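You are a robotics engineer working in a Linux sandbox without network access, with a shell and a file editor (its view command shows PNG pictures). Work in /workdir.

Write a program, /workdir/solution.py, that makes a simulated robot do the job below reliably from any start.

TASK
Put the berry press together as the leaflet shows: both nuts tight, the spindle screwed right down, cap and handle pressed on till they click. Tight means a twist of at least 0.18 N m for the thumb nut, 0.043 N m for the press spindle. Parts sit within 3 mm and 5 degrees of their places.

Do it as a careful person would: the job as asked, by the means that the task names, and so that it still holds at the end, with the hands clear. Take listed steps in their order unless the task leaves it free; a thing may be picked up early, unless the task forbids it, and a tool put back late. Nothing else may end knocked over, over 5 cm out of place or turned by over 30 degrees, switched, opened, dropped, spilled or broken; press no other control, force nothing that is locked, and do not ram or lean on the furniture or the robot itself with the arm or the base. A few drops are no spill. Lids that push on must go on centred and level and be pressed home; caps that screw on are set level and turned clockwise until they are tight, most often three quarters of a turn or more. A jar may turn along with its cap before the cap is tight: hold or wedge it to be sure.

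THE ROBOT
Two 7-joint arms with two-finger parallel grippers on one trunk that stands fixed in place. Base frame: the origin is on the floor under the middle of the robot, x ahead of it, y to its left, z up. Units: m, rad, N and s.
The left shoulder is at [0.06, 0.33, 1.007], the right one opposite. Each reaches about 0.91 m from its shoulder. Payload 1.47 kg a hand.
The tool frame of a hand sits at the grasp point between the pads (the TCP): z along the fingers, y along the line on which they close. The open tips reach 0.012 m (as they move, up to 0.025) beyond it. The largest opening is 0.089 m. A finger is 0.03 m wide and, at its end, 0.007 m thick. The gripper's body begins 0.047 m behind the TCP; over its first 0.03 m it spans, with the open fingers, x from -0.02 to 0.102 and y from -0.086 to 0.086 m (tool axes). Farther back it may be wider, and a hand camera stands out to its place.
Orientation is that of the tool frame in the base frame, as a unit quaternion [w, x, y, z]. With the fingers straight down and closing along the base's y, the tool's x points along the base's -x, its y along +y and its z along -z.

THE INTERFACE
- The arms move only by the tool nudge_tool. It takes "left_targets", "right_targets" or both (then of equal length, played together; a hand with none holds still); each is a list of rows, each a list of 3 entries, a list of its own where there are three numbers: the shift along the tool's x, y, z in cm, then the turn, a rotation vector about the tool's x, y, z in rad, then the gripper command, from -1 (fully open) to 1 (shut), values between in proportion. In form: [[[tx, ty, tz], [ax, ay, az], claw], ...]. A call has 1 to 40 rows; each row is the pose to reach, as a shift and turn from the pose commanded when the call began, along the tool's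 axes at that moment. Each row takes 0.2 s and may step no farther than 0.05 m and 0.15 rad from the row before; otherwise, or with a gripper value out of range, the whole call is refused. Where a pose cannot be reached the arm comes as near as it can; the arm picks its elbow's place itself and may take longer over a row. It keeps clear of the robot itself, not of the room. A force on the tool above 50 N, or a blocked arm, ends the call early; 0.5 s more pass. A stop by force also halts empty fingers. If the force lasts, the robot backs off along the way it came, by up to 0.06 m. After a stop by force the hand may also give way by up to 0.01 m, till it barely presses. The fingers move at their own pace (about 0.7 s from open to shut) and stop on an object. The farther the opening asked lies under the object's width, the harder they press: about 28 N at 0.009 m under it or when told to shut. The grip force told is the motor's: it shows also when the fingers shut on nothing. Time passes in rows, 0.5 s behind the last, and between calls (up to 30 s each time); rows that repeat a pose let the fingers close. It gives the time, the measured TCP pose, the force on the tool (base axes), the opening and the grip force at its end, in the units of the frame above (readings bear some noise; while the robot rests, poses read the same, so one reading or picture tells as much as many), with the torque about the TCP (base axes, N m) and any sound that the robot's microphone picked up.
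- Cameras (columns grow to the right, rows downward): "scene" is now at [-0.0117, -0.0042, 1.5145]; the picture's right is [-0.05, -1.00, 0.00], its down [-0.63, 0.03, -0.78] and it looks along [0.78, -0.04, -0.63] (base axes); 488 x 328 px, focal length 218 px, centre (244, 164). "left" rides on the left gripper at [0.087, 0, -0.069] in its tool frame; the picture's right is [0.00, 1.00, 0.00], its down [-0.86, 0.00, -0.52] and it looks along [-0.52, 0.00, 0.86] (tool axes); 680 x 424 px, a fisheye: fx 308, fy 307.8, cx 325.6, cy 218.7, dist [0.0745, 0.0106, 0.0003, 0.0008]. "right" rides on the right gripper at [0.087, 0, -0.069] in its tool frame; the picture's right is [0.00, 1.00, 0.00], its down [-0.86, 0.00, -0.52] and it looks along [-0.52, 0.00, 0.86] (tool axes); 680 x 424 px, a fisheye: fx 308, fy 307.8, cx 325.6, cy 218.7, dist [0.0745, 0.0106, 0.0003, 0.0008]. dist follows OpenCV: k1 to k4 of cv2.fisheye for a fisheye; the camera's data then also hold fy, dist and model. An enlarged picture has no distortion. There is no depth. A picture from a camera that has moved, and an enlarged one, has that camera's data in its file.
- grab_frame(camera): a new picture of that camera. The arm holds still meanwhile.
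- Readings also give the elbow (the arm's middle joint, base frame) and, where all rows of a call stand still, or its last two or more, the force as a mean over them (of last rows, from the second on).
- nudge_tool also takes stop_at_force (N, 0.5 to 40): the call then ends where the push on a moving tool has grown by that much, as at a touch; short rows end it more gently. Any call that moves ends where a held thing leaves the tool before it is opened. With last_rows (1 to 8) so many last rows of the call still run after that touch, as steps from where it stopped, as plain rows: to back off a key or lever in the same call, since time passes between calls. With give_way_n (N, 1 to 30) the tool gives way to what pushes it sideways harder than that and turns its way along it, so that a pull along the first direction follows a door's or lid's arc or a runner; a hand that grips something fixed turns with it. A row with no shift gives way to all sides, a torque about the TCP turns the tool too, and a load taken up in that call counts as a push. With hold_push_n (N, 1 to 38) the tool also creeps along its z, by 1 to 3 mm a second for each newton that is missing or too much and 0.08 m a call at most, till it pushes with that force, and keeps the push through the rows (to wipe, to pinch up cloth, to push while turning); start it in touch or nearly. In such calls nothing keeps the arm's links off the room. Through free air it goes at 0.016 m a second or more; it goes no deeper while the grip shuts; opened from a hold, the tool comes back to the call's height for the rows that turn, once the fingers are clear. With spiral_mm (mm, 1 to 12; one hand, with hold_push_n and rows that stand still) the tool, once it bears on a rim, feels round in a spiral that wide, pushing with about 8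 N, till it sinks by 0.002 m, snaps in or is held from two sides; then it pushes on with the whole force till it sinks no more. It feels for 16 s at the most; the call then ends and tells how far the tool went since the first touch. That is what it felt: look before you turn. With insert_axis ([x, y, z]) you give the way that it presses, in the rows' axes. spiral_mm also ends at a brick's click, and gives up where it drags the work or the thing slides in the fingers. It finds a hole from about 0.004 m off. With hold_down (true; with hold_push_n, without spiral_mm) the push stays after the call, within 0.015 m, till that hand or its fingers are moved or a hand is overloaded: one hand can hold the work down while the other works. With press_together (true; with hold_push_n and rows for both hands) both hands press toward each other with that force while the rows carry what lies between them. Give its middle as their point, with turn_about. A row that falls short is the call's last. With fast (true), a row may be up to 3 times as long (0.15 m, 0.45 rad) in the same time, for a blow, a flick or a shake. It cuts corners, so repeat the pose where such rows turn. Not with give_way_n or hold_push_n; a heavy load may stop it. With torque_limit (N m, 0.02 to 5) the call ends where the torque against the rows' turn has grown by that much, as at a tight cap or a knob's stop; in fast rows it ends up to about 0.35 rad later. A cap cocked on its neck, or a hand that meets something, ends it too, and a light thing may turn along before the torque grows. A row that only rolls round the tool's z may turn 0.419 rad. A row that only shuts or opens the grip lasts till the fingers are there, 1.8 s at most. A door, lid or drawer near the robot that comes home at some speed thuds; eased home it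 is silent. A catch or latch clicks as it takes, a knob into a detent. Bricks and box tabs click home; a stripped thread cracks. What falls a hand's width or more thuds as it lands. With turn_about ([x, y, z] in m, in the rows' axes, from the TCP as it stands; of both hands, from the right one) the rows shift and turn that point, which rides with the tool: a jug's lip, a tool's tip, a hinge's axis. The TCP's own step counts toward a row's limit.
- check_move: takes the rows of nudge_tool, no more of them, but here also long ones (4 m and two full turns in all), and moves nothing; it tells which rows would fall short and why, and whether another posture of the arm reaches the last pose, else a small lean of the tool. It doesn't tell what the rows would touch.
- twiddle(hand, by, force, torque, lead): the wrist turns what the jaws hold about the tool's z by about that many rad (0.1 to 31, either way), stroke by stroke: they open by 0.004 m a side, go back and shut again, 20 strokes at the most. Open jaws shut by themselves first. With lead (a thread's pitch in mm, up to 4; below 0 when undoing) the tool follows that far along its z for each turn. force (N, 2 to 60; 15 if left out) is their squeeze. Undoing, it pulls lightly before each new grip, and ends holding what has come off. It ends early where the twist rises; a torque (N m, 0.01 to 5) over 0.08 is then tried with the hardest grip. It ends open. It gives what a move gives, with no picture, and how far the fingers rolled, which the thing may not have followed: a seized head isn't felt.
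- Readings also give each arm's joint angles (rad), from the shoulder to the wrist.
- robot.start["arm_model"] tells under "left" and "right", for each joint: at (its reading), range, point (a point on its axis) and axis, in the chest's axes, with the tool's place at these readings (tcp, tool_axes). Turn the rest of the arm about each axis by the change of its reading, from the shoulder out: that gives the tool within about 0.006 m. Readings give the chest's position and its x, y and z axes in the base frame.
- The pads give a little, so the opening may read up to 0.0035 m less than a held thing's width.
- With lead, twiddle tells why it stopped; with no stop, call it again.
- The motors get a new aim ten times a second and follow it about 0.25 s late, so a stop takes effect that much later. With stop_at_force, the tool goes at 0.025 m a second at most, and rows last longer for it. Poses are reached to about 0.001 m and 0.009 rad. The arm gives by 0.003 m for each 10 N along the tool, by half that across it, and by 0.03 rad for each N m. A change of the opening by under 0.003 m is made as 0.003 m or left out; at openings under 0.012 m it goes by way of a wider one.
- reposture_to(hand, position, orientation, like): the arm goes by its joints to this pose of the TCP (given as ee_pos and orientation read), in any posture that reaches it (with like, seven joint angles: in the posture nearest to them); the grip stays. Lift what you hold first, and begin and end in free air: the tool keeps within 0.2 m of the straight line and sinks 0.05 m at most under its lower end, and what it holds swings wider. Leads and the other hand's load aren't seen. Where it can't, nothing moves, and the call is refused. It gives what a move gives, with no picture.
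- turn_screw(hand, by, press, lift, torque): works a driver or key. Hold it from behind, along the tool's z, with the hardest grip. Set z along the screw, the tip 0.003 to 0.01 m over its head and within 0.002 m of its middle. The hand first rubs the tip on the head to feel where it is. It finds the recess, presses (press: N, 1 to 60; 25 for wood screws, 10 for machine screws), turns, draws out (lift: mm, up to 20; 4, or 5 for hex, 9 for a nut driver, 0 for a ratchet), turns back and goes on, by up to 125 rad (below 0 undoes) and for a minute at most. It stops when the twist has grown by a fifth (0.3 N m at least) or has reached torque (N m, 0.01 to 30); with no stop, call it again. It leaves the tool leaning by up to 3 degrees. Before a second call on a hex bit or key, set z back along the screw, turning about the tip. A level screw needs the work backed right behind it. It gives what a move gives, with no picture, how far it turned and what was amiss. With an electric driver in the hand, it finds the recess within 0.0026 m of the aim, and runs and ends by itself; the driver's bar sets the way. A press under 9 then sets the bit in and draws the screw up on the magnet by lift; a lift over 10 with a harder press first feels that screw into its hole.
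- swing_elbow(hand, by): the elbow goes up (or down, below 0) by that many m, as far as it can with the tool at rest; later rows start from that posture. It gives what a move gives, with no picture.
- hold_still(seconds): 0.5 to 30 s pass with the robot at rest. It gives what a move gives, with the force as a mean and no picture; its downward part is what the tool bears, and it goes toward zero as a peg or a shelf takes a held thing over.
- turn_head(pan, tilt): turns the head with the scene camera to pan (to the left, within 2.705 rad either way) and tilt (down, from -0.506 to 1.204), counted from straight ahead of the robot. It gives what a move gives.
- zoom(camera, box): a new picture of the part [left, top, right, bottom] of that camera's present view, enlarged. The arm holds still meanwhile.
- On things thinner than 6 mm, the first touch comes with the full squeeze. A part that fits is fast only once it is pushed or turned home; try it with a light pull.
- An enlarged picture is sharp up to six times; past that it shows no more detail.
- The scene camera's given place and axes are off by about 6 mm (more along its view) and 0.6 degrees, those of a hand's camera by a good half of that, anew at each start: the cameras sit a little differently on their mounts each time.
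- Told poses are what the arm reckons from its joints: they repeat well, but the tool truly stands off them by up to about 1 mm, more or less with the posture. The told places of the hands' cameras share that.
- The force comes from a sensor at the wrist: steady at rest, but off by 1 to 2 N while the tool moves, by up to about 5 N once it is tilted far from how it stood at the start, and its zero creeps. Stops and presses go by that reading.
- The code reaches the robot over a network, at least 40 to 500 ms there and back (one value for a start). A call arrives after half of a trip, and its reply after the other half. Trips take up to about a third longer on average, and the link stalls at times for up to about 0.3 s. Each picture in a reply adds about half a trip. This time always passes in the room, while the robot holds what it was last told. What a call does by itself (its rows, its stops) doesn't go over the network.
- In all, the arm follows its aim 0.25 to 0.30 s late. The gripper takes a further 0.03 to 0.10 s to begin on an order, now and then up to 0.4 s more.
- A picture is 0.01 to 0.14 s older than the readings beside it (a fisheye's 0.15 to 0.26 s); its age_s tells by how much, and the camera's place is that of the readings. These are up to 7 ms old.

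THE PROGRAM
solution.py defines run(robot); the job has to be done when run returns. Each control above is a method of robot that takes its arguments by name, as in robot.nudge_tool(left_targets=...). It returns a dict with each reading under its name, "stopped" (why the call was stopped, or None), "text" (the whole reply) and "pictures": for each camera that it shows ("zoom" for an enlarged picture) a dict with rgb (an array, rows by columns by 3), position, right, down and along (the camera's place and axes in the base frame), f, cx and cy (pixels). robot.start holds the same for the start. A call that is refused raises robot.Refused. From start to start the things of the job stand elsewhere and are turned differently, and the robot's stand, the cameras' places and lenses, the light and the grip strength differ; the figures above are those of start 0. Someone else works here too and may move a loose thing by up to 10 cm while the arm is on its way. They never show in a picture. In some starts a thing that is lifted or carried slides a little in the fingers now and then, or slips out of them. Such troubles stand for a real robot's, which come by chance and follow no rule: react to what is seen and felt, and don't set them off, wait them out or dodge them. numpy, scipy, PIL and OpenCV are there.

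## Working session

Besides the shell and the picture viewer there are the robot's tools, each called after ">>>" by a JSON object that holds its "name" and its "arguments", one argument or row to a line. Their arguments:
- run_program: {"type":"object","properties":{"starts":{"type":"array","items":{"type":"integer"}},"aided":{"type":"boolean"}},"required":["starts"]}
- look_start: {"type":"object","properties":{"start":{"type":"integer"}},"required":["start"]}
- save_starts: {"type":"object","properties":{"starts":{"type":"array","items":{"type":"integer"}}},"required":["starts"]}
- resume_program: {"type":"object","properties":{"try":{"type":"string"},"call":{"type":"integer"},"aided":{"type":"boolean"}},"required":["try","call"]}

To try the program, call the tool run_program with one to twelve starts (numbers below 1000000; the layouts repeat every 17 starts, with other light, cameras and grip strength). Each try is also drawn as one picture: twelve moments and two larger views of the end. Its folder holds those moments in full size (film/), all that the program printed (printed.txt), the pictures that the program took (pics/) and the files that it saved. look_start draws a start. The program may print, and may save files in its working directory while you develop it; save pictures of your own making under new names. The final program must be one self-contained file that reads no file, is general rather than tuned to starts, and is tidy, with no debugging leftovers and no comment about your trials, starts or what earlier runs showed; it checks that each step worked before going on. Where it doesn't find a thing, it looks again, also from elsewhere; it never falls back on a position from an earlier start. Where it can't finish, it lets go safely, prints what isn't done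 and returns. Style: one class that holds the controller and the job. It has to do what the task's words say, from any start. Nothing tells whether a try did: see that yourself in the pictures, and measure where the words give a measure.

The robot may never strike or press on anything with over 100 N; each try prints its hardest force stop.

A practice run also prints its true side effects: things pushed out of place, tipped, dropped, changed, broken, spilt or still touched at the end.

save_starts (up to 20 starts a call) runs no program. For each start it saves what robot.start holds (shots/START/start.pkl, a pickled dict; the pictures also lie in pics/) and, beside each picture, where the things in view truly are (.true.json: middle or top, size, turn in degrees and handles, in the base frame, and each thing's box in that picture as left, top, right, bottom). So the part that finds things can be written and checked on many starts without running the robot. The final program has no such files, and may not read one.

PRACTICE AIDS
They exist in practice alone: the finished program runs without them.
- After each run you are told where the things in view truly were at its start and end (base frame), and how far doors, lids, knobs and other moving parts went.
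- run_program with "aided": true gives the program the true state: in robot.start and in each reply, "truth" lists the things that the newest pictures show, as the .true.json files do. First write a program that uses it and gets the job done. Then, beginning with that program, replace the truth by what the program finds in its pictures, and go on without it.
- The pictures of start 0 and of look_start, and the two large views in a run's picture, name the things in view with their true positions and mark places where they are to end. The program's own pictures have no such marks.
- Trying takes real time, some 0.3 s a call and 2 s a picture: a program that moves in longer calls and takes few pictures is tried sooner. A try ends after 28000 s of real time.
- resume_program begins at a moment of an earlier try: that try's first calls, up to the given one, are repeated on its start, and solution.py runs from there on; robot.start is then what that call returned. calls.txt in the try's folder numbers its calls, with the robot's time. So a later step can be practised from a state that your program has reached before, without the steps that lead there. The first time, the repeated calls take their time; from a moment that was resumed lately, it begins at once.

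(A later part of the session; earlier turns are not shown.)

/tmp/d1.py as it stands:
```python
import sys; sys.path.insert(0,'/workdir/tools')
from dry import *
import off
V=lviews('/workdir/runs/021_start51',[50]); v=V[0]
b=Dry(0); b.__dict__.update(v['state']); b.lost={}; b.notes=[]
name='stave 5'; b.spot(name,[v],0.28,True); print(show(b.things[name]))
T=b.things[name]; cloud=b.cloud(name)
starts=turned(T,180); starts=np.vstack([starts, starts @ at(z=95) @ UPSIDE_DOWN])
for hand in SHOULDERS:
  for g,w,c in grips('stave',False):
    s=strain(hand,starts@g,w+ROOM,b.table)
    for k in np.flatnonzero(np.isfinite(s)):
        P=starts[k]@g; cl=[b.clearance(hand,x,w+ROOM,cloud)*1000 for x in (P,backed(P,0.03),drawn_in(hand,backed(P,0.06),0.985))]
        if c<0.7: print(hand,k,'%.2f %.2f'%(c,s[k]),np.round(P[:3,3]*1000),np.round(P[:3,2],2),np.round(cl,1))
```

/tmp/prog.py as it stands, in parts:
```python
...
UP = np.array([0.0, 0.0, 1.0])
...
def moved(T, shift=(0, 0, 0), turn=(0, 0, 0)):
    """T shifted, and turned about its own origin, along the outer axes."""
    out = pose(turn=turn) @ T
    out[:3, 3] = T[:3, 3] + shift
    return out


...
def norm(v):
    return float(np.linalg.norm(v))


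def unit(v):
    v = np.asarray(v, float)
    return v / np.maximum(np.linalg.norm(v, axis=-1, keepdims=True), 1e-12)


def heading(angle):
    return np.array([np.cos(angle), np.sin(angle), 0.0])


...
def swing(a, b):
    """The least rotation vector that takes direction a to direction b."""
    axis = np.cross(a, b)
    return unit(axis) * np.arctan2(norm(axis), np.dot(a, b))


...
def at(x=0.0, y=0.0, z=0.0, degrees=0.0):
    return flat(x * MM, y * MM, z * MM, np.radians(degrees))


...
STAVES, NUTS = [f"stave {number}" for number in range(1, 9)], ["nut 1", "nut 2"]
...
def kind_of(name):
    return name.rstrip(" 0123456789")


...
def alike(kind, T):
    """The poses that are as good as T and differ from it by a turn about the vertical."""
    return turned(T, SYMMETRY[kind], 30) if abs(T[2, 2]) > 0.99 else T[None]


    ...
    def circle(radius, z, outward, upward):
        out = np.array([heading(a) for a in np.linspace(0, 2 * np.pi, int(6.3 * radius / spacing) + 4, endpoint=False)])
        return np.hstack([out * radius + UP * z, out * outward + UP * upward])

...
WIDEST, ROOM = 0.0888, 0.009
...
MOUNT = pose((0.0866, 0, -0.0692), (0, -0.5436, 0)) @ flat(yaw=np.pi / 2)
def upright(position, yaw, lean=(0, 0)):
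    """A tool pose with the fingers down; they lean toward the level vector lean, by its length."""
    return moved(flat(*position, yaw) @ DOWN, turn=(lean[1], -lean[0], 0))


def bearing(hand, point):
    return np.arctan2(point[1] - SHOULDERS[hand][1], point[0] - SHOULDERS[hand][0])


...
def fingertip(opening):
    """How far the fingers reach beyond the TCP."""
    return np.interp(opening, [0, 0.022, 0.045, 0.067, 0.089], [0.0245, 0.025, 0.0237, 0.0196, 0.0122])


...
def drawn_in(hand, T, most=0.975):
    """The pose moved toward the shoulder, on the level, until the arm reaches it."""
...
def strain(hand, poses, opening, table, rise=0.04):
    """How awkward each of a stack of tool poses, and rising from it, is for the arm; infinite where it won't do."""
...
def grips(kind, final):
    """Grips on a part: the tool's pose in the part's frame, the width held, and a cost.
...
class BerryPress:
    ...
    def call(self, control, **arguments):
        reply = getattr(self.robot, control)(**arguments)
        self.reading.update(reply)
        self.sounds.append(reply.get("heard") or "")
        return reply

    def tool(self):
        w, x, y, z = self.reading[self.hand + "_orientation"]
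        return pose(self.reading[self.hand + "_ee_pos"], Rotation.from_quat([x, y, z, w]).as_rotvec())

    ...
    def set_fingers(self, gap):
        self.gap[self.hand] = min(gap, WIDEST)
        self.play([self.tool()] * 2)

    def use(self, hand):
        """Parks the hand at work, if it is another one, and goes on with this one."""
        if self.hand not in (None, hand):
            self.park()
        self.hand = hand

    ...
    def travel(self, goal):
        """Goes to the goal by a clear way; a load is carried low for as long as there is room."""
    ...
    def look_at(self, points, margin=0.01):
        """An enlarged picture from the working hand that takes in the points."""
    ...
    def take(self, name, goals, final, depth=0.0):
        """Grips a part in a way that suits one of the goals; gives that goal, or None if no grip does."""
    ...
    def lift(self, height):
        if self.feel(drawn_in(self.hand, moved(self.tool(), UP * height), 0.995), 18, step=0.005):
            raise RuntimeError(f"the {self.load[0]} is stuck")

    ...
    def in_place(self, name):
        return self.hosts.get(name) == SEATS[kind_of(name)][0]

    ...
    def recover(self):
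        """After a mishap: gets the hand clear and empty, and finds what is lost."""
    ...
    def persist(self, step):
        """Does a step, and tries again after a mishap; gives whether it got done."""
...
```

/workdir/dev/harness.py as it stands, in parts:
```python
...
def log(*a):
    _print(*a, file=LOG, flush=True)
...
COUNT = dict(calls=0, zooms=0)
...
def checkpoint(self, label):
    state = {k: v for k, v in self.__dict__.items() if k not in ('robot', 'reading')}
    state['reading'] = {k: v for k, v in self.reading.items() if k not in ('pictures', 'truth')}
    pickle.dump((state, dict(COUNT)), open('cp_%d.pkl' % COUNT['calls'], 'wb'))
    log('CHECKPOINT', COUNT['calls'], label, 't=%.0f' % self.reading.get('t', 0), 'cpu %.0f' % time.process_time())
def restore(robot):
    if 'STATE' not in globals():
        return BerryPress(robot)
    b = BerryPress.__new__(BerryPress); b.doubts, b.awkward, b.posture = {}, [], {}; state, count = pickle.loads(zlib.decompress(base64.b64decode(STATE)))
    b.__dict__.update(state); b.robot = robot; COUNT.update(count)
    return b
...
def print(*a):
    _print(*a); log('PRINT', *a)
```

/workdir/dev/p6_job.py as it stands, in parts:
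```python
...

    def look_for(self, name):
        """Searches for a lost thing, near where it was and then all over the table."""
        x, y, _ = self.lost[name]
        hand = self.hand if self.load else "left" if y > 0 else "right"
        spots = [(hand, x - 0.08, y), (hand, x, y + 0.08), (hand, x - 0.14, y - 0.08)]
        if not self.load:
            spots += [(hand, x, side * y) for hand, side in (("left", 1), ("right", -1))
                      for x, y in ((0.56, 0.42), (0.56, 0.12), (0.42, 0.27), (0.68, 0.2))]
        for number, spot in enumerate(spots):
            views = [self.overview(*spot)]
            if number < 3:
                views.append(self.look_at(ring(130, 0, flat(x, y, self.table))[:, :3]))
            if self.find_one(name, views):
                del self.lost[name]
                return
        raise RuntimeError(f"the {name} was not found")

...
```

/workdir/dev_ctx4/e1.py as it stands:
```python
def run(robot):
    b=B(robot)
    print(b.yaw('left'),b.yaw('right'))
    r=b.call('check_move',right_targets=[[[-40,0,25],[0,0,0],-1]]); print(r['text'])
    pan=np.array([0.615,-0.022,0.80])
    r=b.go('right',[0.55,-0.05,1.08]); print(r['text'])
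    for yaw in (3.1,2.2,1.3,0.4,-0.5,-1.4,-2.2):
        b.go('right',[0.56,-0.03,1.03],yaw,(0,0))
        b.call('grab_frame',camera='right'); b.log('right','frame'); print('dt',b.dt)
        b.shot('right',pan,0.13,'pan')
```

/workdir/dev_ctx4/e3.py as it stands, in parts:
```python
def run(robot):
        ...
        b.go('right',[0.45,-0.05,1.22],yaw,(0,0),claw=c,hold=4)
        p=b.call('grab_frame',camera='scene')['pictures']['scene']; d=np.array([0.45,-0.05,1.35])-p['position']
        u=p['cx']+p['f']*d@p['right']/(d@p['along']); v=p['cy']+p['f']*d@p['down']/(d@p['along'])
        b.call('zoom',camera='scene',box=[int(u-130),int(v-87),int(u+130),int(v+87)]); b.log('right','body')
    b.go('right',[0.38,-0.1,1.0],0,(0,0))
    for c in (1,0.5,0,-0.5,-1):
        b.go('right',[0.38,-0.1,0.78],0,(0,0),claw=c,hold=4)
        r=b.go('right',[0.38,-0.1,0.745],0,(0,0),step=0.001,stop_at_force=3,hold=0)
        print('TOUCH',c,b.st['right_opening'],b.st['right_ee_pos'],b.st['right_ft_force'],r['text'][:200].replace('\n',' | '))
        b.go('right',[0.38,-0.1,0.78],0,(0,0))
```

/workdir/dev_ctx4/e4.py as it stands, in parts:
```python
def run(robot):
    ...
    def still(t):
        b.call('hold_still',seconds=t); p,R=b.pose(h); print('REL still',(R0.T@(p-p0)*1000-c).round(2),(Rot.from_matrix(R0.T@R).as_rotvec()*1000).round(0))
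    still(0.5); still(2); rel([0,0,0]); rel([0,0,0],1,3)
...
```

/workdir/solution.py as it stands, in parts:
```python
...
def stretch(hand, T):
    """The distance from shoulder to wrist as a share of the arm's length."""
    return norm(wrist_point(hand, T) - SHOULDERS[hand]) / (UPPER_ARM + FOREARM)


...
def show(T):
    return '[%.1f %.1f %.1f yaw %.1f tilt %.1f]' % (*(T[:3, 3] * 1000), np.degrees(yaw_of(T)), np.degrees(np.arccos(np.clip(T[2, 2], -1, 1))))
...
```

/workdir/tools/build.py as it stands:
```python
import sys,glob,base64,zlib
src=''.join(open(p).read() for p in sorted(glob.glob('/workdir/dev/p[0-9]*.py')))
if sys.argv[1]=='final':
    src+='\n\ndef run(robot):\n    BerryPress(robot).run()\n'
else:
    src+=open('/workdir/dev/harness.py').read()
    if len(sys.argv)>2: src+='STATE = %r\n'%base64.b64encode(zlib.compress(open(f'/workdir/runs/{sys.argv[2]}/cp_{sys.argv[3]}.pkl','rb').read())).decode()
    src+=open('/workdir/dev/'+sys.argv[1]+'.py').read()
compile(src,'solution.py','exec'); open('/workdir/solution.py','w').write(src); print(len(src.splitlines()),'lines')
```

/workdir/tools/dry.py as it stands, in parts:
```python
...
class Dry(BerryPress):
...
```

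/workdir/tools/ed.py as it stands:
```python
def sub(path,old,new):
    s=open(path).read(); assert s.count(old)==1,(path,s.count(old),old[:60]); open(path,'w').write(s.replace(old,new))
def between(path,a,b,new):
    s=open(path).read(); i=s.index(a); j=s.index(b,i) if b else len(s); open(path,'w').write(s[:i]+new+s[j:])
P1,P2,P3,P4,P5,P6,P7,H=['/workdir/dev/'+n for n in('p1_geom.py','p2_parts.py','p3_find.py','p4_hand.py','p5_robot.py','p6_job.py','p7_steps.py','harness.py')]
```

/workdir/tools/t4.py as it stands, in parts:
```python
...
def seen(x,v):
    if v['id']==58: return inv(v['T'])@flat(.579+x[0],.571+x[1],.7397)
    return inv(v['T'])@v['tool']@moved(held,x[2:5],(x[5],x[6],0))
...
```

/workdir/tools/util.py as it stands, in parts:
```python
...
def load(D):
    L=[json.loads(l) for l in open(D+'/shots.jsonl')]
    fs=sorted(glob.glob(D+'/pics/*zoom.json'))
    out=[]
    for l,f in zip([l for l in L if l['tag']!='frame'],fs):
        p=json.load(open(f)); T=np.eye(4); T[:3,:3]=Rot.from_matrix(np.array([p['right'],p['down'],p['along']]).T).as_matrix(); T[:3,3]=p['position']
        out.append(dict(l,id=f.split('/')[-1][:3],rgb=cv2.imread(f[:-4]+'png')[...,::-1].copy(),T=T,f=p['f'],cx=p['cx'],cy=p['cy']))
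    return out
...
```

```bash
cd /workdir/tools; cat >> /tmp/d1.py <<'E'
G=grips('stave',False); print(len(G)); 
import collections
print(collections.Counter((round(w*1000),round(c,2)) for g,w,c in G))
print(np.round(T,3))
for g,w,c in G:
    if w>0.02:
        P=T@g
        if P[2,2]<-0.99: print(np.round(P[:3,3]*1000),c, strain('left',P[None],w+ROOM,b.table), fingertip(w+ROOM))
print(b.table)
E
export OMP_NUM_THREADS=1 OPENBLAS_NUM_THREADS=1; python3 /tmp/d1.py | head -50
```

```text
[620.2 143.2 742.0 yaw 9.8 tilt 90.0]
1332
Counter({(34, np.float64(0.69)): 128, (34, np.float64(0.82)): 128, (34, np.float64(0.86)): 128, (34, np.float64(0.93)): 128, (10, np.float64(0.13)): 114, (10, np.float64(0.26)): 114, (10, np.float64(0.3)): 114, (10, np.float64(0.37)): 114, (10, np.float64(0.12)): 62, (34, 0.5): 62, (34, np.float64(0.63)): 62, (34, np.float64(0.68)): 62, (10, 0.0): 58, (10, np.float64(0.07)): 58})
[[-0.    -0.17   0.985  0.62 ]
 [ 0.     0.985  0.17   0.143]
 [-1.     0.    -0.     0.742]
 [ 0.     0.     0.     1.   ]]
[697. 156. 754.] 0.5 [inf] 0.023813043478260867
[697. 156. 760.] 0.6264347826086957 [inf] 0.023813043478260867
[697. 156. 763.] 0.6764347826086956 [inf] 0.023813043478260867
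[691. 155. 757.] 0.6864347826086956 [inf] 0.023813043478260867
[687. 155. 760.] 0.8164347826086956 [inf] 0.023813043478260867
[687. 155. 762.] 0.8564347826086955 [inf] 0.023813043478260867
[685. 154. 763.] 0.9264347826086956 [inf] 0.023813043478260867
[703. 157. 757.] 0.6864347826086956 [inf] 0.023813043478260867
[707. 158. 760.] 0.8164347826086956 [inf] 0.023813043478260867
[707. 158. 762.] 0.8564347826086955 [inf] 0.023813043478260867
[709. 158. 763.] 0.9264347826086956 [inf] 0.023813043478260867
[697. 156. 754.] 0.5 [inf] 0.023813043478260867
[697. 156. 760.] 0.6264347826086957 [inf] 0.023813043478260867
[697. 156. 763.] 0.6764347826086956 [inf] 0.023813043478260867
[703. 157. 757.] 0.6864347826086956 [inf] 0.023813043478260867
[707. 158. 760.] 0.8164347826086956 [inf] 0.023813043478260867
[707. 158. 762.] 0.8564347826086955 [inf] 0.023813043478260867
[709. 158. 763.] 0.9264347826086956 [inf] 0.023813043478260867
[691. 155. 757.] 0.6864347826086956 [inf] 0.023813043478260867
[687. 155. 760.] 0.8164347826086956 [inf] 0.023813043478260867
[687. 155. 762.] 0.8564347826086955 [inf] 0.023813043478260867
[685. 154. 763.] 0.9264347826086956 [inf] 0.023813043478260867
0.74
```

```bash
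cd /workdir; f=$(ls shots/0/pics/*scene.true.json); python3 -c "
import json;d=json.load(open('$f'));print({k:v for k,v in d.items() if k!='things'});[print(t) for t in d['things'][:3]];print([t['name'] for t in d['things']])"; grep -l truth dev/e*.py; grep -n truth dev/e*.py | head
```

```text
{'time_s': 0.0}
{'name': 'press pan', 'centre': [0.664, 0.081, 0.851], 'size': [0.228, 0.205, 0.222], 'yaw': -89.0, 'tilt': 0, 'foot_top_z': [0.74, 0.962], 'box': [187, 162, 242, 216]}
{'name': 'spout sieve', 'centre': [0.461, 0.048, 0.76], 'size': [0.022, 0.022, 0.041], 'yaw': -172.0, 'tilt': 0, 'foot_top_z': [0.74, 0.781], 'box': [221, 236, 226, 246]}
{'name': 'oak stave', 'centre': [0.665, 0.437, 0.793], 'size': [0.034, 0.01, 0.095], 'yaw': -84.0, 'tilt': 0, 'foot_top_z': [0.746, 0.841], 'box': [126, 190, 141, 204]}
['press pan', 'spout sieve', 'oak stave', 'oak stave', 'oak stave', 'oak stave', 'oak stave', 'oak stave', 'oak stave', 'oak stave', 'basket hoop', 'press ram', 'press yoke', 'thrust cap', 'thumb nut', 'thumb nut']
```

```bash
cd /workdir/tools; cat > /tmp/p.py <<'E'
from ed import *
sub(P6,'''    def look_for(self, name):''','''    def circle(self, point, radius):
        """Pictures, from three sides, of all that lies within the radius of a point."""
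        self.use(self.hand if self.load else "left" if point[1] > 0 else "right")
        if not self.load:
            self.gap[self.hand] = WIDEST
        views = []
        for yaw in bearing(self.hand, point) + np.array([-2.0, 0.0, 2.0]):
            T = drawn_in(self.hand, upright((*(point + 0.08 * heading(yaw))[:2], self.table + 0.34), yaw), 0.95)
            camera = T @ MOUNT
            self.travel(drawn_in(self.hand, moved(T, turn=swing(camera[:3, :3] @ (0, -0.2, 0.98), unit(point - camera[:3, 3])))))
            views.append(self.look_at(point + radius * np.vstack([camera[:3, :2].T, -camera[:3, :2].T])))
        return views

    def look_for(self, name):''')
E
python3 /tmp/p.py; cd /workdir; cat > dev/e12.py <<'E'
def run(robot):
    b = restore(robot); rng = np.random.default_rng(int(robot.start['right_ee_pos'][0] * 1e4))
    b.persist(b.get_ready); b.persist(b.bring_pan_near)
    for k in range(rng.integers(2, 6)): b.persist(b.put_stave_in)
    checkpoint(b, 'ready')
    drops = []
    def drop(name, where):
        goal = b.take(name, np.array(alike(kind_of(name), moved(b.things[name], UP * 0.1))), False)
        if goal is None: return
        b.lift(0.04); held = b.load[1]; here = b.tool() @ held
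        if where == 'rack': p = b.things['rack'][:3, 3] + rng.uniform(-1, 1, 3) * [0.05, 0.08, 0] + UP * 0.125
        if where == 'pan': p = b.things['pan'][:3, 3] + heading(rng.uniform(0, 7)) * rng.uniform(0, 0.085) + UP * (0.18 if kind_of(name) == 'stave' else 0.23)
        b.travel(drawn_in(b.hand, moved(b.tool(), p - here[:3, 3]))); b.load = None; b.set_fingers(WIDEST); b.call('hold_still', seconds=2)
        p = p * [1, 1, 0] + UP * (b.table + 0.04); first = COUNT['zooms']
        b.circle(p, 0.22); wide = b.reading.get('truth')
        r = b.call('grab_frame', camera='scene'); seen = {tuple(t['centre']): t for t in list(wide['things'] if isinstance(wide, dict) else wide) + list(r['truth']['things'] if isinstance(r['truth'], dict) else r['truth'])}
        known = [(T @ at(z=47.5 if kind_of(n) == 'stave' else 8))[:3, 3] for n, T in b.things.items() if kind_of(n) == kind_of(name)] + [np.array(d['true']['centre']) for d in drops if kind_of(d['name']) == kind_of(name) and d['true']]
        cands = [t for t in seen.values() if t['name'].endswith(kind_of(name))]
        t = max(cands, key=lambda t: min([norm(k - t['centre']) for k in known] + [1])) if cands else None
        if t: b.circle(np.array(t['centre']), 0.03 + max(t['size']) / 2)
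        drops.append(dict(name=name, where=where, first=first, last=COUNT['zooms'], true=t, all=list(seen.values())))
        log('DROP', name, where, t); pickle.dump(drops, open('drops.pkl', 'wb'))
    left = [n for n in STAVES if not b.in_place(n)]; rng.shuffle(left)
    todo = list(zip(left[:4], ['rack', 'pan', 'rack', 'pan'])) + [(n, 'pan') for n in ['sieve', 'nut 1', 'cap', 'nut 2', 'handle', 'spindle', 'yoke', 'ram', 'hoop']]
    for name, where in todo:
        try: drop(name, where)
        except Exception as e:
            log(traceback.format_exc()); print(name, repr(e)[:80])
            try: b.load = None; b.recover()
            except Exception: pass
        b.lost = {}
    print([(d['name'], d['true'] and d['true']['tilt']) for d in drops])
E
python3 tools/build.py e12
```

```text
1806 lines
Traceback (most recent call last):
  File "/tmp/p.py", line 1, in <module>
    from ed import *
ModuleNotFoundError: No module named 'ed'
```

>>> {"name": "run_program", "arguments": {
  "starts": [18,20,22,24],
  "aided": true
}}

```text
start 18: the program ran to its end; ended at 481 s after 230 calls; force stops 0; side effects: press stave6 on the floor; press cap on the floor; press nut1 on the floor; press handle is still touched; picture: runs/022_start18/film.png
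truly, at the start (base frame, m): press pan middle [0.606, -0.024, 0.851], turned -82.0 degrees; spout sieve middle [0.783, -0.235, 0.76], turned 136.0 degrees; oak stave middle [0.638, 0.322, 0.793], turned -72.0 degrees; oak stave middle [0.654, 0.272, 0.793], turned -72.0 degrees; oak stave middle [0.67, 0.223, 0.793], turned -72.0 degrees; oak stave middle [0.685, 0.173, 0.793], turned -72.0 degrees; oak stave middle [0.695, 0.34, 0.793], turned -72.0 degrees; oak stave middle [0.711, 0.291, 0.793], turned -72.0 degrees; oak stave middle [0.727, 0.241, 0.793], turned -72.0 degrees; oak stave middle [0.743, 0.192, 0.793], turned -72.0 degrees; basket hoop middle [0.508, 0.205, 0.754], turned -85.0 degrees; press ram middle [0.53, 0.469, 0.791], turned -126.0 degrees; press yoke middle [0.685, -0.3, 0.753], turned -90.0 degrees; thrust cap middle [0.431, -0.325, 0.746], turned 106.0 degrees; thumb nut middle [0.521, -0.414, 0.748], turned 98.0 degrees; thumb nut middle [0.561, -0.335, 0.748], turned -101.0 degrees
truly, at the end (base frame, m): press pan middle [0.56, -0.011, 0.851], turned -81.0 degrees; spout sieve middle [0.533, -0.157, 0.76], turned -106.0 degrees; oak stave middle [0.586, 0.044, 0.839], turned -13.0 degrees; oak stave middle [0.56, -0.064, 0.84], turned -13.0 degrees; oak stave middle [0.67, 0.223, 0.793], turned -72.0 degrees; oak stave middle [0.587, 0.164, 0.745], turned -26.0 degrees; oak stave middle [0.695, 0.34, 0.793], turned -72.0 degrees; oak stave middle [0.727, 0.087, 0.745], turned -59.0 degrees; oak stave middle [0.606, 0.21, 0.754], turned -25.0 degrees; basket hoop middle [0.432, -0.15, 0.754], turned 121.0 degrees; press ram middle [0.559, -0.003, 0.905], turned -152.0 degrees; press yoke middle [0.608, 0.011, 0.825], turned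 -157.0 degrees; thrust cap middle [0.339, -0.257, 0.007], turned -42.0 degrees; thumb nut middle [-1.156, -0.252, 0.008], turned 133.0 degrees; thumb nut middle [0.565, -0.422, 0.748], turned -102.0 degrees; press spindle middle [0.55, 0.046, 0.822], turned -137.0 degrees
stave 1 AttributeError("'BerryPress' object has no attribute 'circle'")
stave 7 AttributeError("'BerryPress' object has no attribute 'circle'")
stave 5 AttributeError("'BerryPress' object has no attribute 'circle'")
stave 6 AttributeError("'BerryPress' object has no attribute 'circle'")
sieve AttributeError("'BerryPress' object has no attribute 'circle'")
nut 1 AttributeError("'BerryPress' object has no attribute 'circle'")
cap AttributeError("'BerryPress' object has no attribute 'circle'")
nut 2 RuntimeError('the fingers did not close on the nut 2')
handle AttributeError("'BerryPress' object has no attribute 'circle'")
spindle AttributeError("'BerryPress' object has no attribute 'circle'")
yoke AttributeError("'BerryPress' object has no attribute 'circle'")
ram AttributeError("'BerryPress' object has no attribute 'circle'")
hoop AttributeError("'BerryPress' object has no attribute 'circle'")
[]

start 20: the program ran to its end; ended at 597 s after 246 calls; force stops 0; side effects: press spindle was dropped, not set down; press cap was dropped, not set down; press ram was dropped, not set down; press yoke was dropped, not set down; picture: runs/022_start20/film.png
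truly, at the start (base frame, m): press pan middle [0.569, 0.091, 0.851], turned -98.0 degrees; spout sieve middle [0.722, 0.126, 0.76], turned 44.0 degrees; oak stave middle [0.632, 0.427, 0.793], turned -92.0 degrees; oak stave middle [0.63, 0.375, 0.793], turned -92.0 degrees; oak stave middle [0.628, 0.323, 0.793], turned -92.0 degrees; oak stave middle [0.626, 0.271, 0.793], turned -92.0 degrees; oak stave middle [0.692, 0.425, 0.793], turned -92.0 degrees; oak stave middle [0.69, 0.373, 0.793], turned -92.0 degrees; oak stave middle [0.688, 0.321, 0.793], turned -92.0 degrees; oak stave middle [0.686, 0.269, 0.793], turned -92.0 degrees; basket hoop middle [0.452, 0.333, 0.754], turned 8.0 degrees; press ram middle [0.517, 0.517, 0.791], turned -104.0 degrees; press yoke middle [0.745, -0.287, 0.753], turned -69.0 degrees; thrust cap middle [0.396, -0.03, 0.746], turned -15.0 degrees; thumb nut middle [0.594, -0.198, 0.748], turned -91.0 degrees; thumb nut middle [0.625, -0.299, 0.748], turned -148.0 degrees
truly, at the end (base frame, m): press pan middle [0.525, 0.084, 0.851], turned -99.0 degrees; spout sieve middle [0.641, 0.125, 0.75], turned -51.0 degrees; oak stave middle [0.632, 0.427, 0.793], turned -92.0 degrees; oak stave middle [0.63, 0.375, 0.793], turned -92.0 degrees; oak stave middle [0.508, 0.036, 0.84], turned 148.0 degrees; oak stave middle [0.567, 0.129, 0.839], turned -31.0 degrees; oak stave middle [0.762, 0.131, 0.745], turned -110.0 degrees; oak stave middle [0.555, 0.341, 0.745], turned 30.0 degrees; oak stave middle [0.642, 0.414, 0.813], turned -92.0 degrees; oak stave middle [0.388, 0.141, 0.745], turned 115.0 degrees; basket hoop middle [0.486, 0.061, 0.834], turned 15.0 degrees; press ram middle [0.768, 0.084, 0.773], turned 55.0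 degrees; press yoke middle [0.432, 0.183, 0.789], turned -65.0 degrees; thrust cap middle [0.583, -0.069, 0.746], turned 103.0 degrees; thumb nut middle [0.569, 0.105, 0.82], turned -107.0 degrees; thumb nut middle [0.533, 0.082, 0.823], turned -123.0 degrees
stave 7 AttributeError("'BerryPress' object has no attribute 'circle'")
stave 5 AttributeError("'BerryPress' object has no attribute 'circle'")
stave 6 AttributeError("'BerryPress' object has no attribute 'circle'")
stave 8 AttributeError("'BerryPress' object has no attribute 'circle'")
sieve AttributeError("'BerryPress' object has no attribute 'circle'")
nut 1 AttributeError("'BerryPress' object has no attribute 'circle'")
cap AttributeError("'BerryPress' object has no attribute 'circle'")
nut 2 AttributeError("'BerryPress' object has no attribute 'circle'")
handle AttributeError("'BerryPress' object has no attribute 'circle'")
spindle AttributeError("'BerryPress' object has no attribute 'circle'")
yoke AttributeError("'BerryPress' object has no attribute 'circle'")
ram AttributeError("'BerryPress' object has no attribute 'circle'")
hoop AttributeError("'BerryPress' object has no attribute 'circle'")
[]

start 22: the program ran to its end; ended at 522 s after 264 calls; force stops 0; side effects: press handle was dropped, not set down; press ram was dropped, not set down; press cap was dropped, not set down; press spindle was dropped, not set down; picture: runs/022_start22/film.png
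truly, at the start (base frame, m): press pan middle [0.653, -0.037, 0.851], turned -80.0 degrees; spout sieve middle [0.81, -0.369, 0.76], turned 79.0 degrees; oak stave middle [0.674, 0.337, 0.793], turned -68.0 degrees; oak stave middle [0.693, 0.288, 0.793], turned -68.0 degrees; oak stave middle [0.713, 0.24, 0.793], turned -68.0 degrees; oak stave middle [0.732, 0.192, 0.793], turned -68.0 degrees; oak stave middle [0.73, 0.359, 0.793], turned -68.0 degrees; oak stave middle [0.749, 0.311, 0.793], turned -68.0 degrees; oak stave middle [0.768, 0.263, 0.793], turned -68.0 degrees; oak stave middle [0.788, 0.214, 0.793], turned -68.0 degrees; basket hoop middle [0.541, 0.234, 0.754], turned 89.0 degrees; press ram middle [0.531, 0.428, 0.791], turned 113.0 degrees; press yoke middle [0.747, -0.337, 0.753], turned -93.0 degrees; thrust cap middle [0.546, -0.336, 0.746], turned -148.0 degrees; thumb nut middle [0.671, -0.332, 0.748], turned 170.0 degrees; thumb nut middle [0.683, -0.427, 0.748], turned 90.0 degrees
truly, at the end (base frame, m): press pan middle [0.559, -0.014, 0.851], turned -79.0 degrees; spout sieve middle [0.61, -0.066, 0.815], turned 38.0 degrees; oak stave middle [0.581, 0.04, 0.84], turned -12.0 degrees; oak stave middle [0.618, 0.018, 0.839], turned -57.0 degrees; oak stave middle [0.562, -0.068, 0.84], turned -12.0 degrees; oak stave middle [0.693, -0.157, 0.745], turned -116.0 degrees; oak stave middle [0.541, 0.035, 0.84], turned 34.0 degrees; oak stave middle [0.547, -0.006, 0.817], turned -36.0 degrees; oak stave middle [0.72, 0.258, 0.771], turned -135.0 degrees; oak stave middle [0.682, 0.495, 0.745], turned -173.0 degrees; basket hoop middle [0.62, 0.004, 0.862], turned 105.0 degrees; press ram middle [0.564, -0.01, 0.878], turned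 123.0 degrees; press yoke middle [0.408, -0.126, 0.753], turned -80.0 degrees; thrust cap middle [0.462, -0.084, 0.747], turned -55.0 degrees; thumb nut middle [0.596, -0.081, 0.817], turned 80.0 degrees; spindle handle middle [0.535, -0.055, 0.85], turned -10.0 degrees
stave 6 AttributeError("'BerryPress' object has no attribute 'circle'")
stave 7 AttributeError("'BerryPress' object has no attribute 'circle'")
stave 5 AttributeError("'BerryPress' object has no attribute 'circle'")
stave 1 AttributeError("'BerryPress' object has no attribute 'circle'")
sieve AttributeError("'BerryPress' object has no attribute 'circle'")
nut 1 AttributeError("'BerryPress' object has no attribute 'circle'")
cap AttributeError("'BerryPress' object has no attribute 'circle'")
nut 2 AttributeError("'BerryPress' object has no attribute 'circle'")
handle AttributeError("'BerryPress' object has no attribute 'circle'")
spindle AttributeError("'BerryPress' object has no attribute 'circle'")
yoke AttributeError("'BerryPress' object has no attribute 'circle'")
ram AttributeError("'BerryPress' object has no attribute 'circle'")
hoop AttributeError("'BerryPress' object has no attribute 'circle'")
[]

start 24: the program ran to its end; ended at 490 s after 249 calls; force stops 0; side effects: press hoop was dropped, not set down; press ram was dropped, not set down; press handle was dropped, not set down; press cap was dropped, not set down; press yoke was dropped, not set down; picture: runs/022_start24/film.png
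truly, at the start (base frame, m): press pan middle [0.56, -0.051, 0.851], turned -85.0 degrees; spout sieve middle [0.405, -0.101, 0.76], turned -54.0 degrees; oak stave middle [0.6, 0.28, 0.793], turned -88.0 degrees; oak stave middle [0.602, 0.228, 0.793], turned -88.0 degrees; oak stave middle [0.604, 0.176, 0.793], turned -88.0 degrees; oak stave middle [0.606, 0.124, 0.793], turned -88.0 degrees; oak stave middle [0.66, 0.282, 0.793], turned -88.0 degrees; oak stave middle [0.662, 0.231, 0.793], turned -88.0 degrees; oak stave middle [0.664, 0.179, 0.793], turned -88.0 degrees; oak stave middle [0.666, 0.127, 0.793], turned -88.0 degrees; basket hoop middle [0.452, 0.274, 0.754], turned 20.0 degrees; press ram middle [0.637, 0.412, 0.791], turned -105.0 degrees; press yoke middle [0.733, -0.383, 0.753], turned -3.0 degrees; thrust cap middle [0.396, -0.319, 0.746], turned 172.0 degrees; thumb nut middle [0.452, -0.248, 0.748], turned -139.0 degrees; thumb nut middle [0.515, -0.351, 0.748], turned 41.0 degrees
truly, at the end (base frame, m): press pan middle [0.533, -0.041, 0.851], turned -85.0 degrees; spout sieve middle [0.714, -0.165, 0.75], turned -19.0 degrees; oak stave middle [0.563, 0.012, 0.839], turned -17.0 degrees; oak stave middle [0.53, -0.092, 0.839], turned -18.0 degrees; oak stave middle [0.596, -0.015, 0.84], turned -62.0 degrees; oak stave middle [0.628, 0.235, 0.813], turned -88.0 degrees; oak stave middle [0.66, 0.282, 0.793], turned -88.0 degrees; oak stave middle [0.667, -0.194, 0.745], turned 41.0 degrees; oak stave middle [0.791, 0.27, 0.745], turned -134.0 degrees; oak stave middle [0.568, -0.102, 0.829], turned 138.0 degrees; basket hoop middle [0.534, -0.059, 0.86], turned 22.0 degrees; press ram middle [0.639, -0.167, 0.772], turned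 -11.0 degrees; press yoke middle [0.471, -0.014, 0.827], turned -28.0 degrees; thrust cap middle [0.543, -0.024, 0.819], turned 166.0 degrees; thumb nut middle [0.567, 0.038, 0.815], turned 129.0 degrees; thumb nut middle [0.488, -0.058, 0.821], turned -123.0 degrees
stave 1 AttributeError("'BerryPress' object has no attribute 'circle'")
stave 5 AttributeError("'BerryPress' object has no attribute 'circle'")
stave 6 AttributeError("'BerryPress' object has no attribute 'circle'")
stave 7 AttributeError("'BerryPress' object has no attribute 'circle'")
sieve AttributeError("'BerryPress' object has no attribute 'circle'")
nut 1 AttributeError("'BerryPress' object has no attribute 'circle'")
cap AttributeError("'BerryPress' object has no attribute 'circle'")
nut 2 AttributeError("'BerryPress' object has no attribute 'circle'")
handle AttributeError("'BerryPress' object has no attribute 'circle'")
spindle AttributeError("'BerryPress' object has no attribute 'circle'")
yoke AttributeError("'BerryPress' object has no attribute 'circle'")
ram AttributeError("'BerryPress' object has no attribute 'circle'")
hoop AttributeError("'BerryPress' object has no attribute 'circle'")
[]
```

```bash
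cd /workdir; export PYTHONPATH=/workdir/tools; python3 /tmp/p.py && python3 tools/build.py e12 && grep -c "def circle" solution.py; cat > /tmp/t.py <<'E'
from dry import *
b=Dry(1); b.look_at=lambda p,m=0: (show(b.tool()), np.round(np.degrees(np.arccos(-b.tool()[2,2]))), round(stretch(b.hand,b.tool()),2))
for p in (0.4,0.05,0.78),(0.8,0.1,0.78),(0.7,-0.5,0.78): print(b.circle(np.array(p),0.2))
E
python3 /tmp/t.py
```

```text
1819 lines
2
Traceback (most recent call last):
  File "/tmp/t.py", line 1, in <module>
    from dry import *
  File "/workdir/tools/dry.py", line 1, in <module>
    from off import *
  File "/workdir/tools/off.py", line 3, in <module>
    from lv import *
  File "/workdir/tools/lv.py", line 1, in <module>
    import pickle,glob,cv2,numpy as np,sys,os
ModuleNotFoundError: No module named 'cv2'
```

```bash
cd /workdir; cat > tools/py <<'E'
#!/bin/bash
export OMP_NUM_THREADS=1 OPENBLAS_NUM_THREADS=1 PYTHONPATH=$PYTHONPATH:/workdir/tools
exec python3 "$@"
E
chmod +x tools/py; tools/py /tmp/t.py
```

```text
[('[328.1 15.0 1070.5 yaw 25.9 tilt 174.8]', np.float64(5.0), 0.7), ('[461.8 -0.9 1070.5 yaw 140.5 tilt 174.8]', np.float64(5.0), 0.87), ('[420.5 127.3 1070.5 yaw -104.9 tilt 174.8]', np.float64(5.0), 0.7)]
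[('[617.6 94.8 1070.5 yaw -67.1 tilt 160.3]', np.float64(20.0), 0.81), ('[637.7 150.5 1070.5 yaw 162.7 tilt 147.3]', np.float64(33.0), 0.72), ('[652.7 207.7 1070.5 yaw 32.5 tilt 160.3]', np.float64(20.0), 0.81)]
[('[625.9 -552.6 1070.5 yaw -4.0 tilt 173.0]', np.float64(7.0), 0.91), ('[646.8 -485.9 1070.5 yaw 165.1 tilt 165.4]', np.float64(15.0), 0.85), ('[661.8 -417.5 1070.5 yaw -25.8 tilt 173.0]', np.float64(7.0), 0.91)]
```

>>> {"name": "run_program", "arguments": {
  "starts": [18,20,22,24],
  "aided": true
}}

```text
start 18: the program ran to its end; ended at 658 s after 314 calls; force stops 0; side effects: press stave6 on the floor; press cap was dropped, not set down; press handle was dropped, not set down; press ram was dropped, not set down; press yoke was dropped, not set down; picture: runs/023_start18/film.png
truly, at the start (base frame, m): press pan middle [0.606, -0.024, 0.851], turned -82.0 degrees; spout sieve middle [0.783, -0.235, 0.76], turned 136.0 degrees; oak stave middle [0.638, 0.322, 0.793], turned -72.0 degrees; oak stave middle [0.654, 0.272, 0.793], turned -72.0 degrees; oak stave middle [0.67, 0.223, 0.793], turned -72.0 degrees; oak stave middle [0.685, 0.173, 0.793], turned -72.0 degrees; oak stave middle [0.695, 0.34, 0.793], turned -72.0 degrees; oak stave middle [0.711, 0.291, 0.793], turned -72.0 degrees; oak stave middle [0.727, 0.241, 0.793], turned -72.0 degrees; oak stave middle [0.743, 0.192, 0.793], turned -72.0 degrees; basket hoop middle [0.508, 0.205, 0.754], turned -85.0 degrees; press ram middle [0.53, 0.469, 0.791], turned -126.0 degrees; press yoke middle [0.685, -0.3, 0.753], turned -90.0 degrees; thrust cap middle [0.431, -0.325, 0.746], turned 106.0 degrees; thumb nut middle [0.521, -0.414, 0.748], turned 98.0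 degrees; thumb nut middle [0.561, -0.335, 0.748], turned -101.0 degrees
truly, at the end (base frame, m): press pan middle [0.559, -0.011, 0.851], turned -81.0 degrees; spout sieve middle [0.502, -0.164, 0.75], turned 150.0 degrees; oak stave middle [0.586, 0.044, 0.839], turned -14.0 degrees; oak stave middle [0.56, -0.062, 0.839], turned -14.0 degrees; oak stave middle [0.673, 0.225, 0.793], turned -74.0 degrees; oak stave middle [0.571, 0.305, 0.745], turned -151.0 degrees; oak stave middle [0.704, 0.343, 0.794], turned -74.0 degrees; oak stave middle [0.7, 0.098, 0.745], turned 116.0 degrees; oak stave middle [0.594, 0.254, 0.753], turned 4.0 degrees; basket hoop middle [0.52, -0.182, 0.773], turned 175.0 degrees; press ram middle [0.623, -0.031, 0.863], turned -138.0 degrees; press yoke middle [0.73, -0.061, 0.753], turned -97.0 degrees; thrust cap middle [0.506, 0.004, 0.817], turned 92.0 degrees; thumb nut middle [0.44, -0.068, 0.752], turned 168.0 degrees; thumb nut middle [0.567, -0.004, 0.821], turned -58.0 degrees; press spindle middle [0.827, -0.141, 0.751], turned 15.0 degrees
stave 1 KeyError('right_ee_pos')
stave 7 KeyError('right_ee_pos')
stave 5 KeyError('right_ee_pos')
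stave 6 KeyError('right_ee_pos')
sieve KeyError('right_ee_pos')
nut 1 KeyError('right_ee_pos')
cap KeyError('right_ee_pos')
nut 2 KeyError('right_ee_pos')
handle KeyError('right_ee_pos')
spindle KeyError('right_ee_pos')
yoke KeyError('right_ee_pos')
ram KeyError('right_ee_pos')
hoop KeyError('right_ee_pos')
[]

start 20: the program ran to its end; ended at 793 s after 322 calls; force stops 0; side effects: press ram on the floor; press nut2 on the floor; press spindle was dropped, not set down; press ram was dropped, not set down; press cap was dropped, not set down; press yoke was dropped, not set down; picture: runs/023_start20/film.png
truly, at the start (base frame, m): press pan middle [0.569, 0.091, 0.851], turned -98.0 degrees; spout sieve middle [0.722, 0.126, 0.76], turned 44.0 degrees; oak stave middle [0.632, 0.427, 0.793], turned -92.0 degrees; oak stave middle [0.63, 0.375, 0.793], turned -92.0 degrees; oak stave middle [0.628, 0.323, 0.793], turned -92.0 degrees; oak stave middle [0.626, 0.271, 0.793], turned -92.0 degrees; oak stave middle [0.692, 0.425, 0.793], turned -92.0 degrees; oak stave middle [0.69, 0.373, 0.793], turned -92.0 degrees; oak stave middle [0.688, 0.321, 0.793], turned -92.0 degrees; oak stave middle [0.686, 0.269, 0.793], turned -92.0 degrees; basket hoop middle [0.452, 0.333, 0.754], turned 8.0 degrees; press ram middle [0.517, 0.517, 0.791], turned -104.0 degrees; press yoke middle [0.745, -0.287, 0.753], turned -69.0 degrees; thrust cap middle [0.396, -0.03, 0.746], turned -15.0 degrees; thumb nut middle [0.594, -0.198, 0.748], turned -91.0 degrees; thumb nut middle [0.625, -0.299, 0.748], turned -148.0 degrees
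truly, at the end (base frame, m): press pan middle [0.525, 0.085, 0.851], turned -99.0 degrees; spout sieve middle [0.525, 0.123, 0.821], turned 165.0 degrees; oak stave middle [0.632, 0.427, 0.793], turned -92.0 degrees; oak stave middle [0.63, 0.375, 0.793], turned -92.0 degrees; oak stave middle [0.509, 0.036, 0.84], turned 149.0 degrees; oak stave middle [0.567, 0.13, 0.84], turned -31.0 degrees; oak stave middle [0.775, 0.039, 0.745], turned -88.0 degrees; oak stave middle [0.585, 0.323, 0.745], turned -177.0 degrees; oak stave middle [0.643, 0.415, 0.813], turned -92.0 degrees; oak stave middle [0.528, 0.036, 0.829], turned 59.0 degrees; basket hoop middle [0.496, 0.078, 0.865], turned 8.0 degrees; press ram middle [0.492, 0.346, 0.051], turned -52.0 degrees; press yoke middle [0.516, 0.069, 0.832], turned -18.0 degrees; thrust cap middle [0.675, 0.012, 0.747], turned -109.0 degrees; thumb nut middle [0.595, -0.075, 0.754], turned -46.0 degrees; thumb nut middle [-1.148, 0.815, 0.008], turned -159.0 degrees
stave 7 KeyError('right_ee_pos')
stave 5 KeyError('right_ee_pos')
stave 6 KeyError('right_ee_pos')
stave 8 KeyError('right_ee_pos')
sieve KeyError('right_ee_pos')
nut 1 KeyError('right_ee_pos')
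cap KeyError('right_ee_pos')
nut 2 KeyError('right_ee_pos')
handle KeyError('right_ee_pos')
spindle KeyError('right_ee_pos')
yoke KeyError('right_ee_pos')
ram KeyError('right_ee_pos')
hoop KeyError('right_ee_pos')
[]

start 22: the program ran to its end; ended at 672 s after 340 calls; force stops 0; side effects: press cap on the floor; press cap was dropped, not set down; press ram was dropped, not set down; press spindle was dropped, not set down; press hoop was dropped, not set down; press handle was dropped, not set down; picture: runs/023_start22/film.png
truly, at the start (base frame, m): press pan middle [0.653, -0.037, 0.851], turned -80.0 degrees; spout sieve middle [0.81, -0.369, 0.76], turned 79.0 degrees; oak stave middle [0.674, 0.337, 0.793], turned -68.0 degrees; oak stave middle [0.693, 0.288, 0.793], turned -68.0 degrees; oak stave middle [0.713, 0.24, 0.793], turned -68.0 degrees; oak stave middle [0.732, 0.192, 0.793], turned -68.0 degrees; oak stave middle [0.73, 0.359, 0.793], turned -68.0 degrees; oak stave middle [0.749, 0.311, 0.793], turned -68.0 degrees; oak stave middle [0.768, 0.263, 0.793], turned -68.0 degrees; oak stave middle [0.788, 0.214, 0.793], turned -68.0 degrees; basket hoop middle [0.541, 0.234, 0.754], turned 89.0 degrees; press ram middle [0.531, 0.428, 0.791], turned 113.0 degrees; press yoke middle [0.747, -0.337, 0.753], turned -93.0 degrees; thrust cap middle [0.546, -0.336, 0.746], turned -148.0 degrees; thumb nut middle [0.671, -0.332, 0.748], turned 170.0 degrees; thumb nut middle [0.683, -0.427, 0.748], turned 90.0 degrees
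truly, at the end (base frame, m): press pan middle [0.558, -0.015, 0.851], turned -79.0 degrees; spout sieve middle [0.653, -0.024, 0.75], turned -95.0 degrees; oak stave middle [0.582, 0.043, 0.84], turned -10.0 degrees; oak stave middle [0.62, 0.018, 0.841], turned -56.0 degrees; oak stave middle [0.56, -0.068, 0.84], turned -11.0 degrees; oak stave middle [0.567, 0.016, 0.844], turned -79.0 degrees; oak stave middle [0.515, -0.002, 0.84], turned -101.0 degrees; oak stave middle [0.196, -0.039, 0.063], turned 10.0 degrees; oak stave middle [0.743, 0.278, 0.783], turned 179.0 degrees; oak stave middle [0.652, 0.393, 0.761], turned -131.0 degrees; basket hoop middle [0.776, 0.02, 0.762], turned 129.0 degrees; press ram middle [0.564, -0.043, 0.883], turned 130.0 degrees; press yoke middle [0.486, -0.137, 0.796], turned -119.0 degrees; thumb nut middle [0.518, -0.032, 0.822], turned 139.0 degrees; thumb nut middle [0.604, -0.065, 0.821], turned -23.0 degrees; press spindle middle [0.762, -0.018, 0.751], turned -49.0 degrees
stave 6 KeyError('right_ee_pos')
stave 7 KeyError('right_ee_pos')
stave 5 KeyError('right_ee_pos')
stave 1 KeyError('right_ee_pos')
sieve KeyError('right_ee_pos')
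nut 1 KeyError('right_ee_pos')
cap KeyError('right_ee_pos')
nut 2 KeyError('right_ee_pos')
handle KeyError('right_ee_pos')
spindle KeyError('right_ee_pos')
yoke KeyError('right_ee_pos')
ram KeyError('right_ee_pos')
hoop KeyError('right_ee_pos')
[]

start 24: the program ran to its end; ended at 632 s after 317 calls; force stops 0; side effects: press ram on the floor; press cap was dropped, not set down; press spindle was dropped, not set down; press ram was dropped, not set down; press handle was dropped, not set down; picture: runs/023_start24/film.png
truly, at the start (base frame, m): press pan middle [0.56, -0.051, 0.851], turned -85.0 degrees; spout sieve middle [0.405, -0.101, 0.76], turned -54.0 degrees; oak stave middle [0.6, 0.28, 0.793], turned -88.0 degrees; oak stave middle [0.602, 0.228, 0.793], turned -88.0 degrees; oak stave middle [0.604, 0.176, 0.793], turned -88.0 degrees; oak stave middle [0.606, 0.124, 0.793], turned -88.0 degrees; oak stave middle [0.66, 0.282, 0.793], turned -88.0 degrees; oak stave middle [0.662, 0.231, 0.793], turned -88.0 degrees; oak stave middle [0.664, 0.179, 0.793], turned -88.0 degrees; oak stave middle [0.666, 0.127, 0.793], turned -88.0 degrees; basket hoop middle [0.452, 0.274, 0.754], turned 20.0 degrees; press ram middle [0.637, 0.412, 0.791], turned -105.0 degrees; press yoke middle [0.733, -0.383, 0.753], turned -3.0 degrees; thrust cap middle [0.396, -0.319, 0.746], turned 172.0 degrees; thumb nut middle [0.452, -0.248, 0.748], turned -139.0 degrees; thumb nut middle [0.515, -0.351, 0.748], turned 41.0 degrees
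truly, at the end (base frame, m): press pan middle [0.535, -0.04, 0.851], turned -84.0 degrees; spout sieve middle [0.699, -0.174, 0.75], turned -136.0 degrees; oak stave middle [0.564, 0.015, 0.84], turned -17.0 degrees; oak stave middle [0.532, -0.092, 0.839], turned -17.0 degrees; oak stave middle [0.596, -0.013, 0.839], turned -62.0 degrees; oak stave middle [0.627, 0.334, 0.775], turned 92.0 degrees; oak stave middle [0.66, 0.284, 0.793], turned -88.0 degrees; oak stave middle [0.615, -0.191, 0.745], turned -94.0 degrees; oak stave middle [0.777, 0.25, 0.747], turned 34.0 degrees; oak stave middle [0.664, -0.063, 0.745], turned -133.0 degrees; basket hoop middle [0.671, -0.091, 0.795], turned 25.0 degrees; press ram middle [0.25, -0.462, 0.051], turned -28.0 degrees; press yoke middle [0.58, -0.102, 0.823], turned -54.0 degrees; thrust cap middle [0.645, 0.078, 0.746], turned 170.0 degrees; thumb nut middle [0.49, -0.306, 0.748], turned -139.0 degrees; thumb nut middle [0.55, -0.003, 0.828], turned -54.0 degrees
stave 1 KeyError('right_ee_pos')
stave 5 KeyError('right_ee_pos')
stave 6 KeyError('right_ee_pos')
stave 7 KeyError('right_ee_pos')
sieve KeyError('right_ee_pos')
nut 1 RuntimeError('the fingers did not close on the nut 1')
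cap KeyError('right_ee_pos')
nut 2 KeyError('right_ee_pos')
handle KeyError('right_ee_pos')
spindle KeyError('right_ee_pos')
yoke KeyError('right_ee_pos')
ram KeyError('right_ee_pos')
hoop KeyError('right_ee_pos')
[]
```

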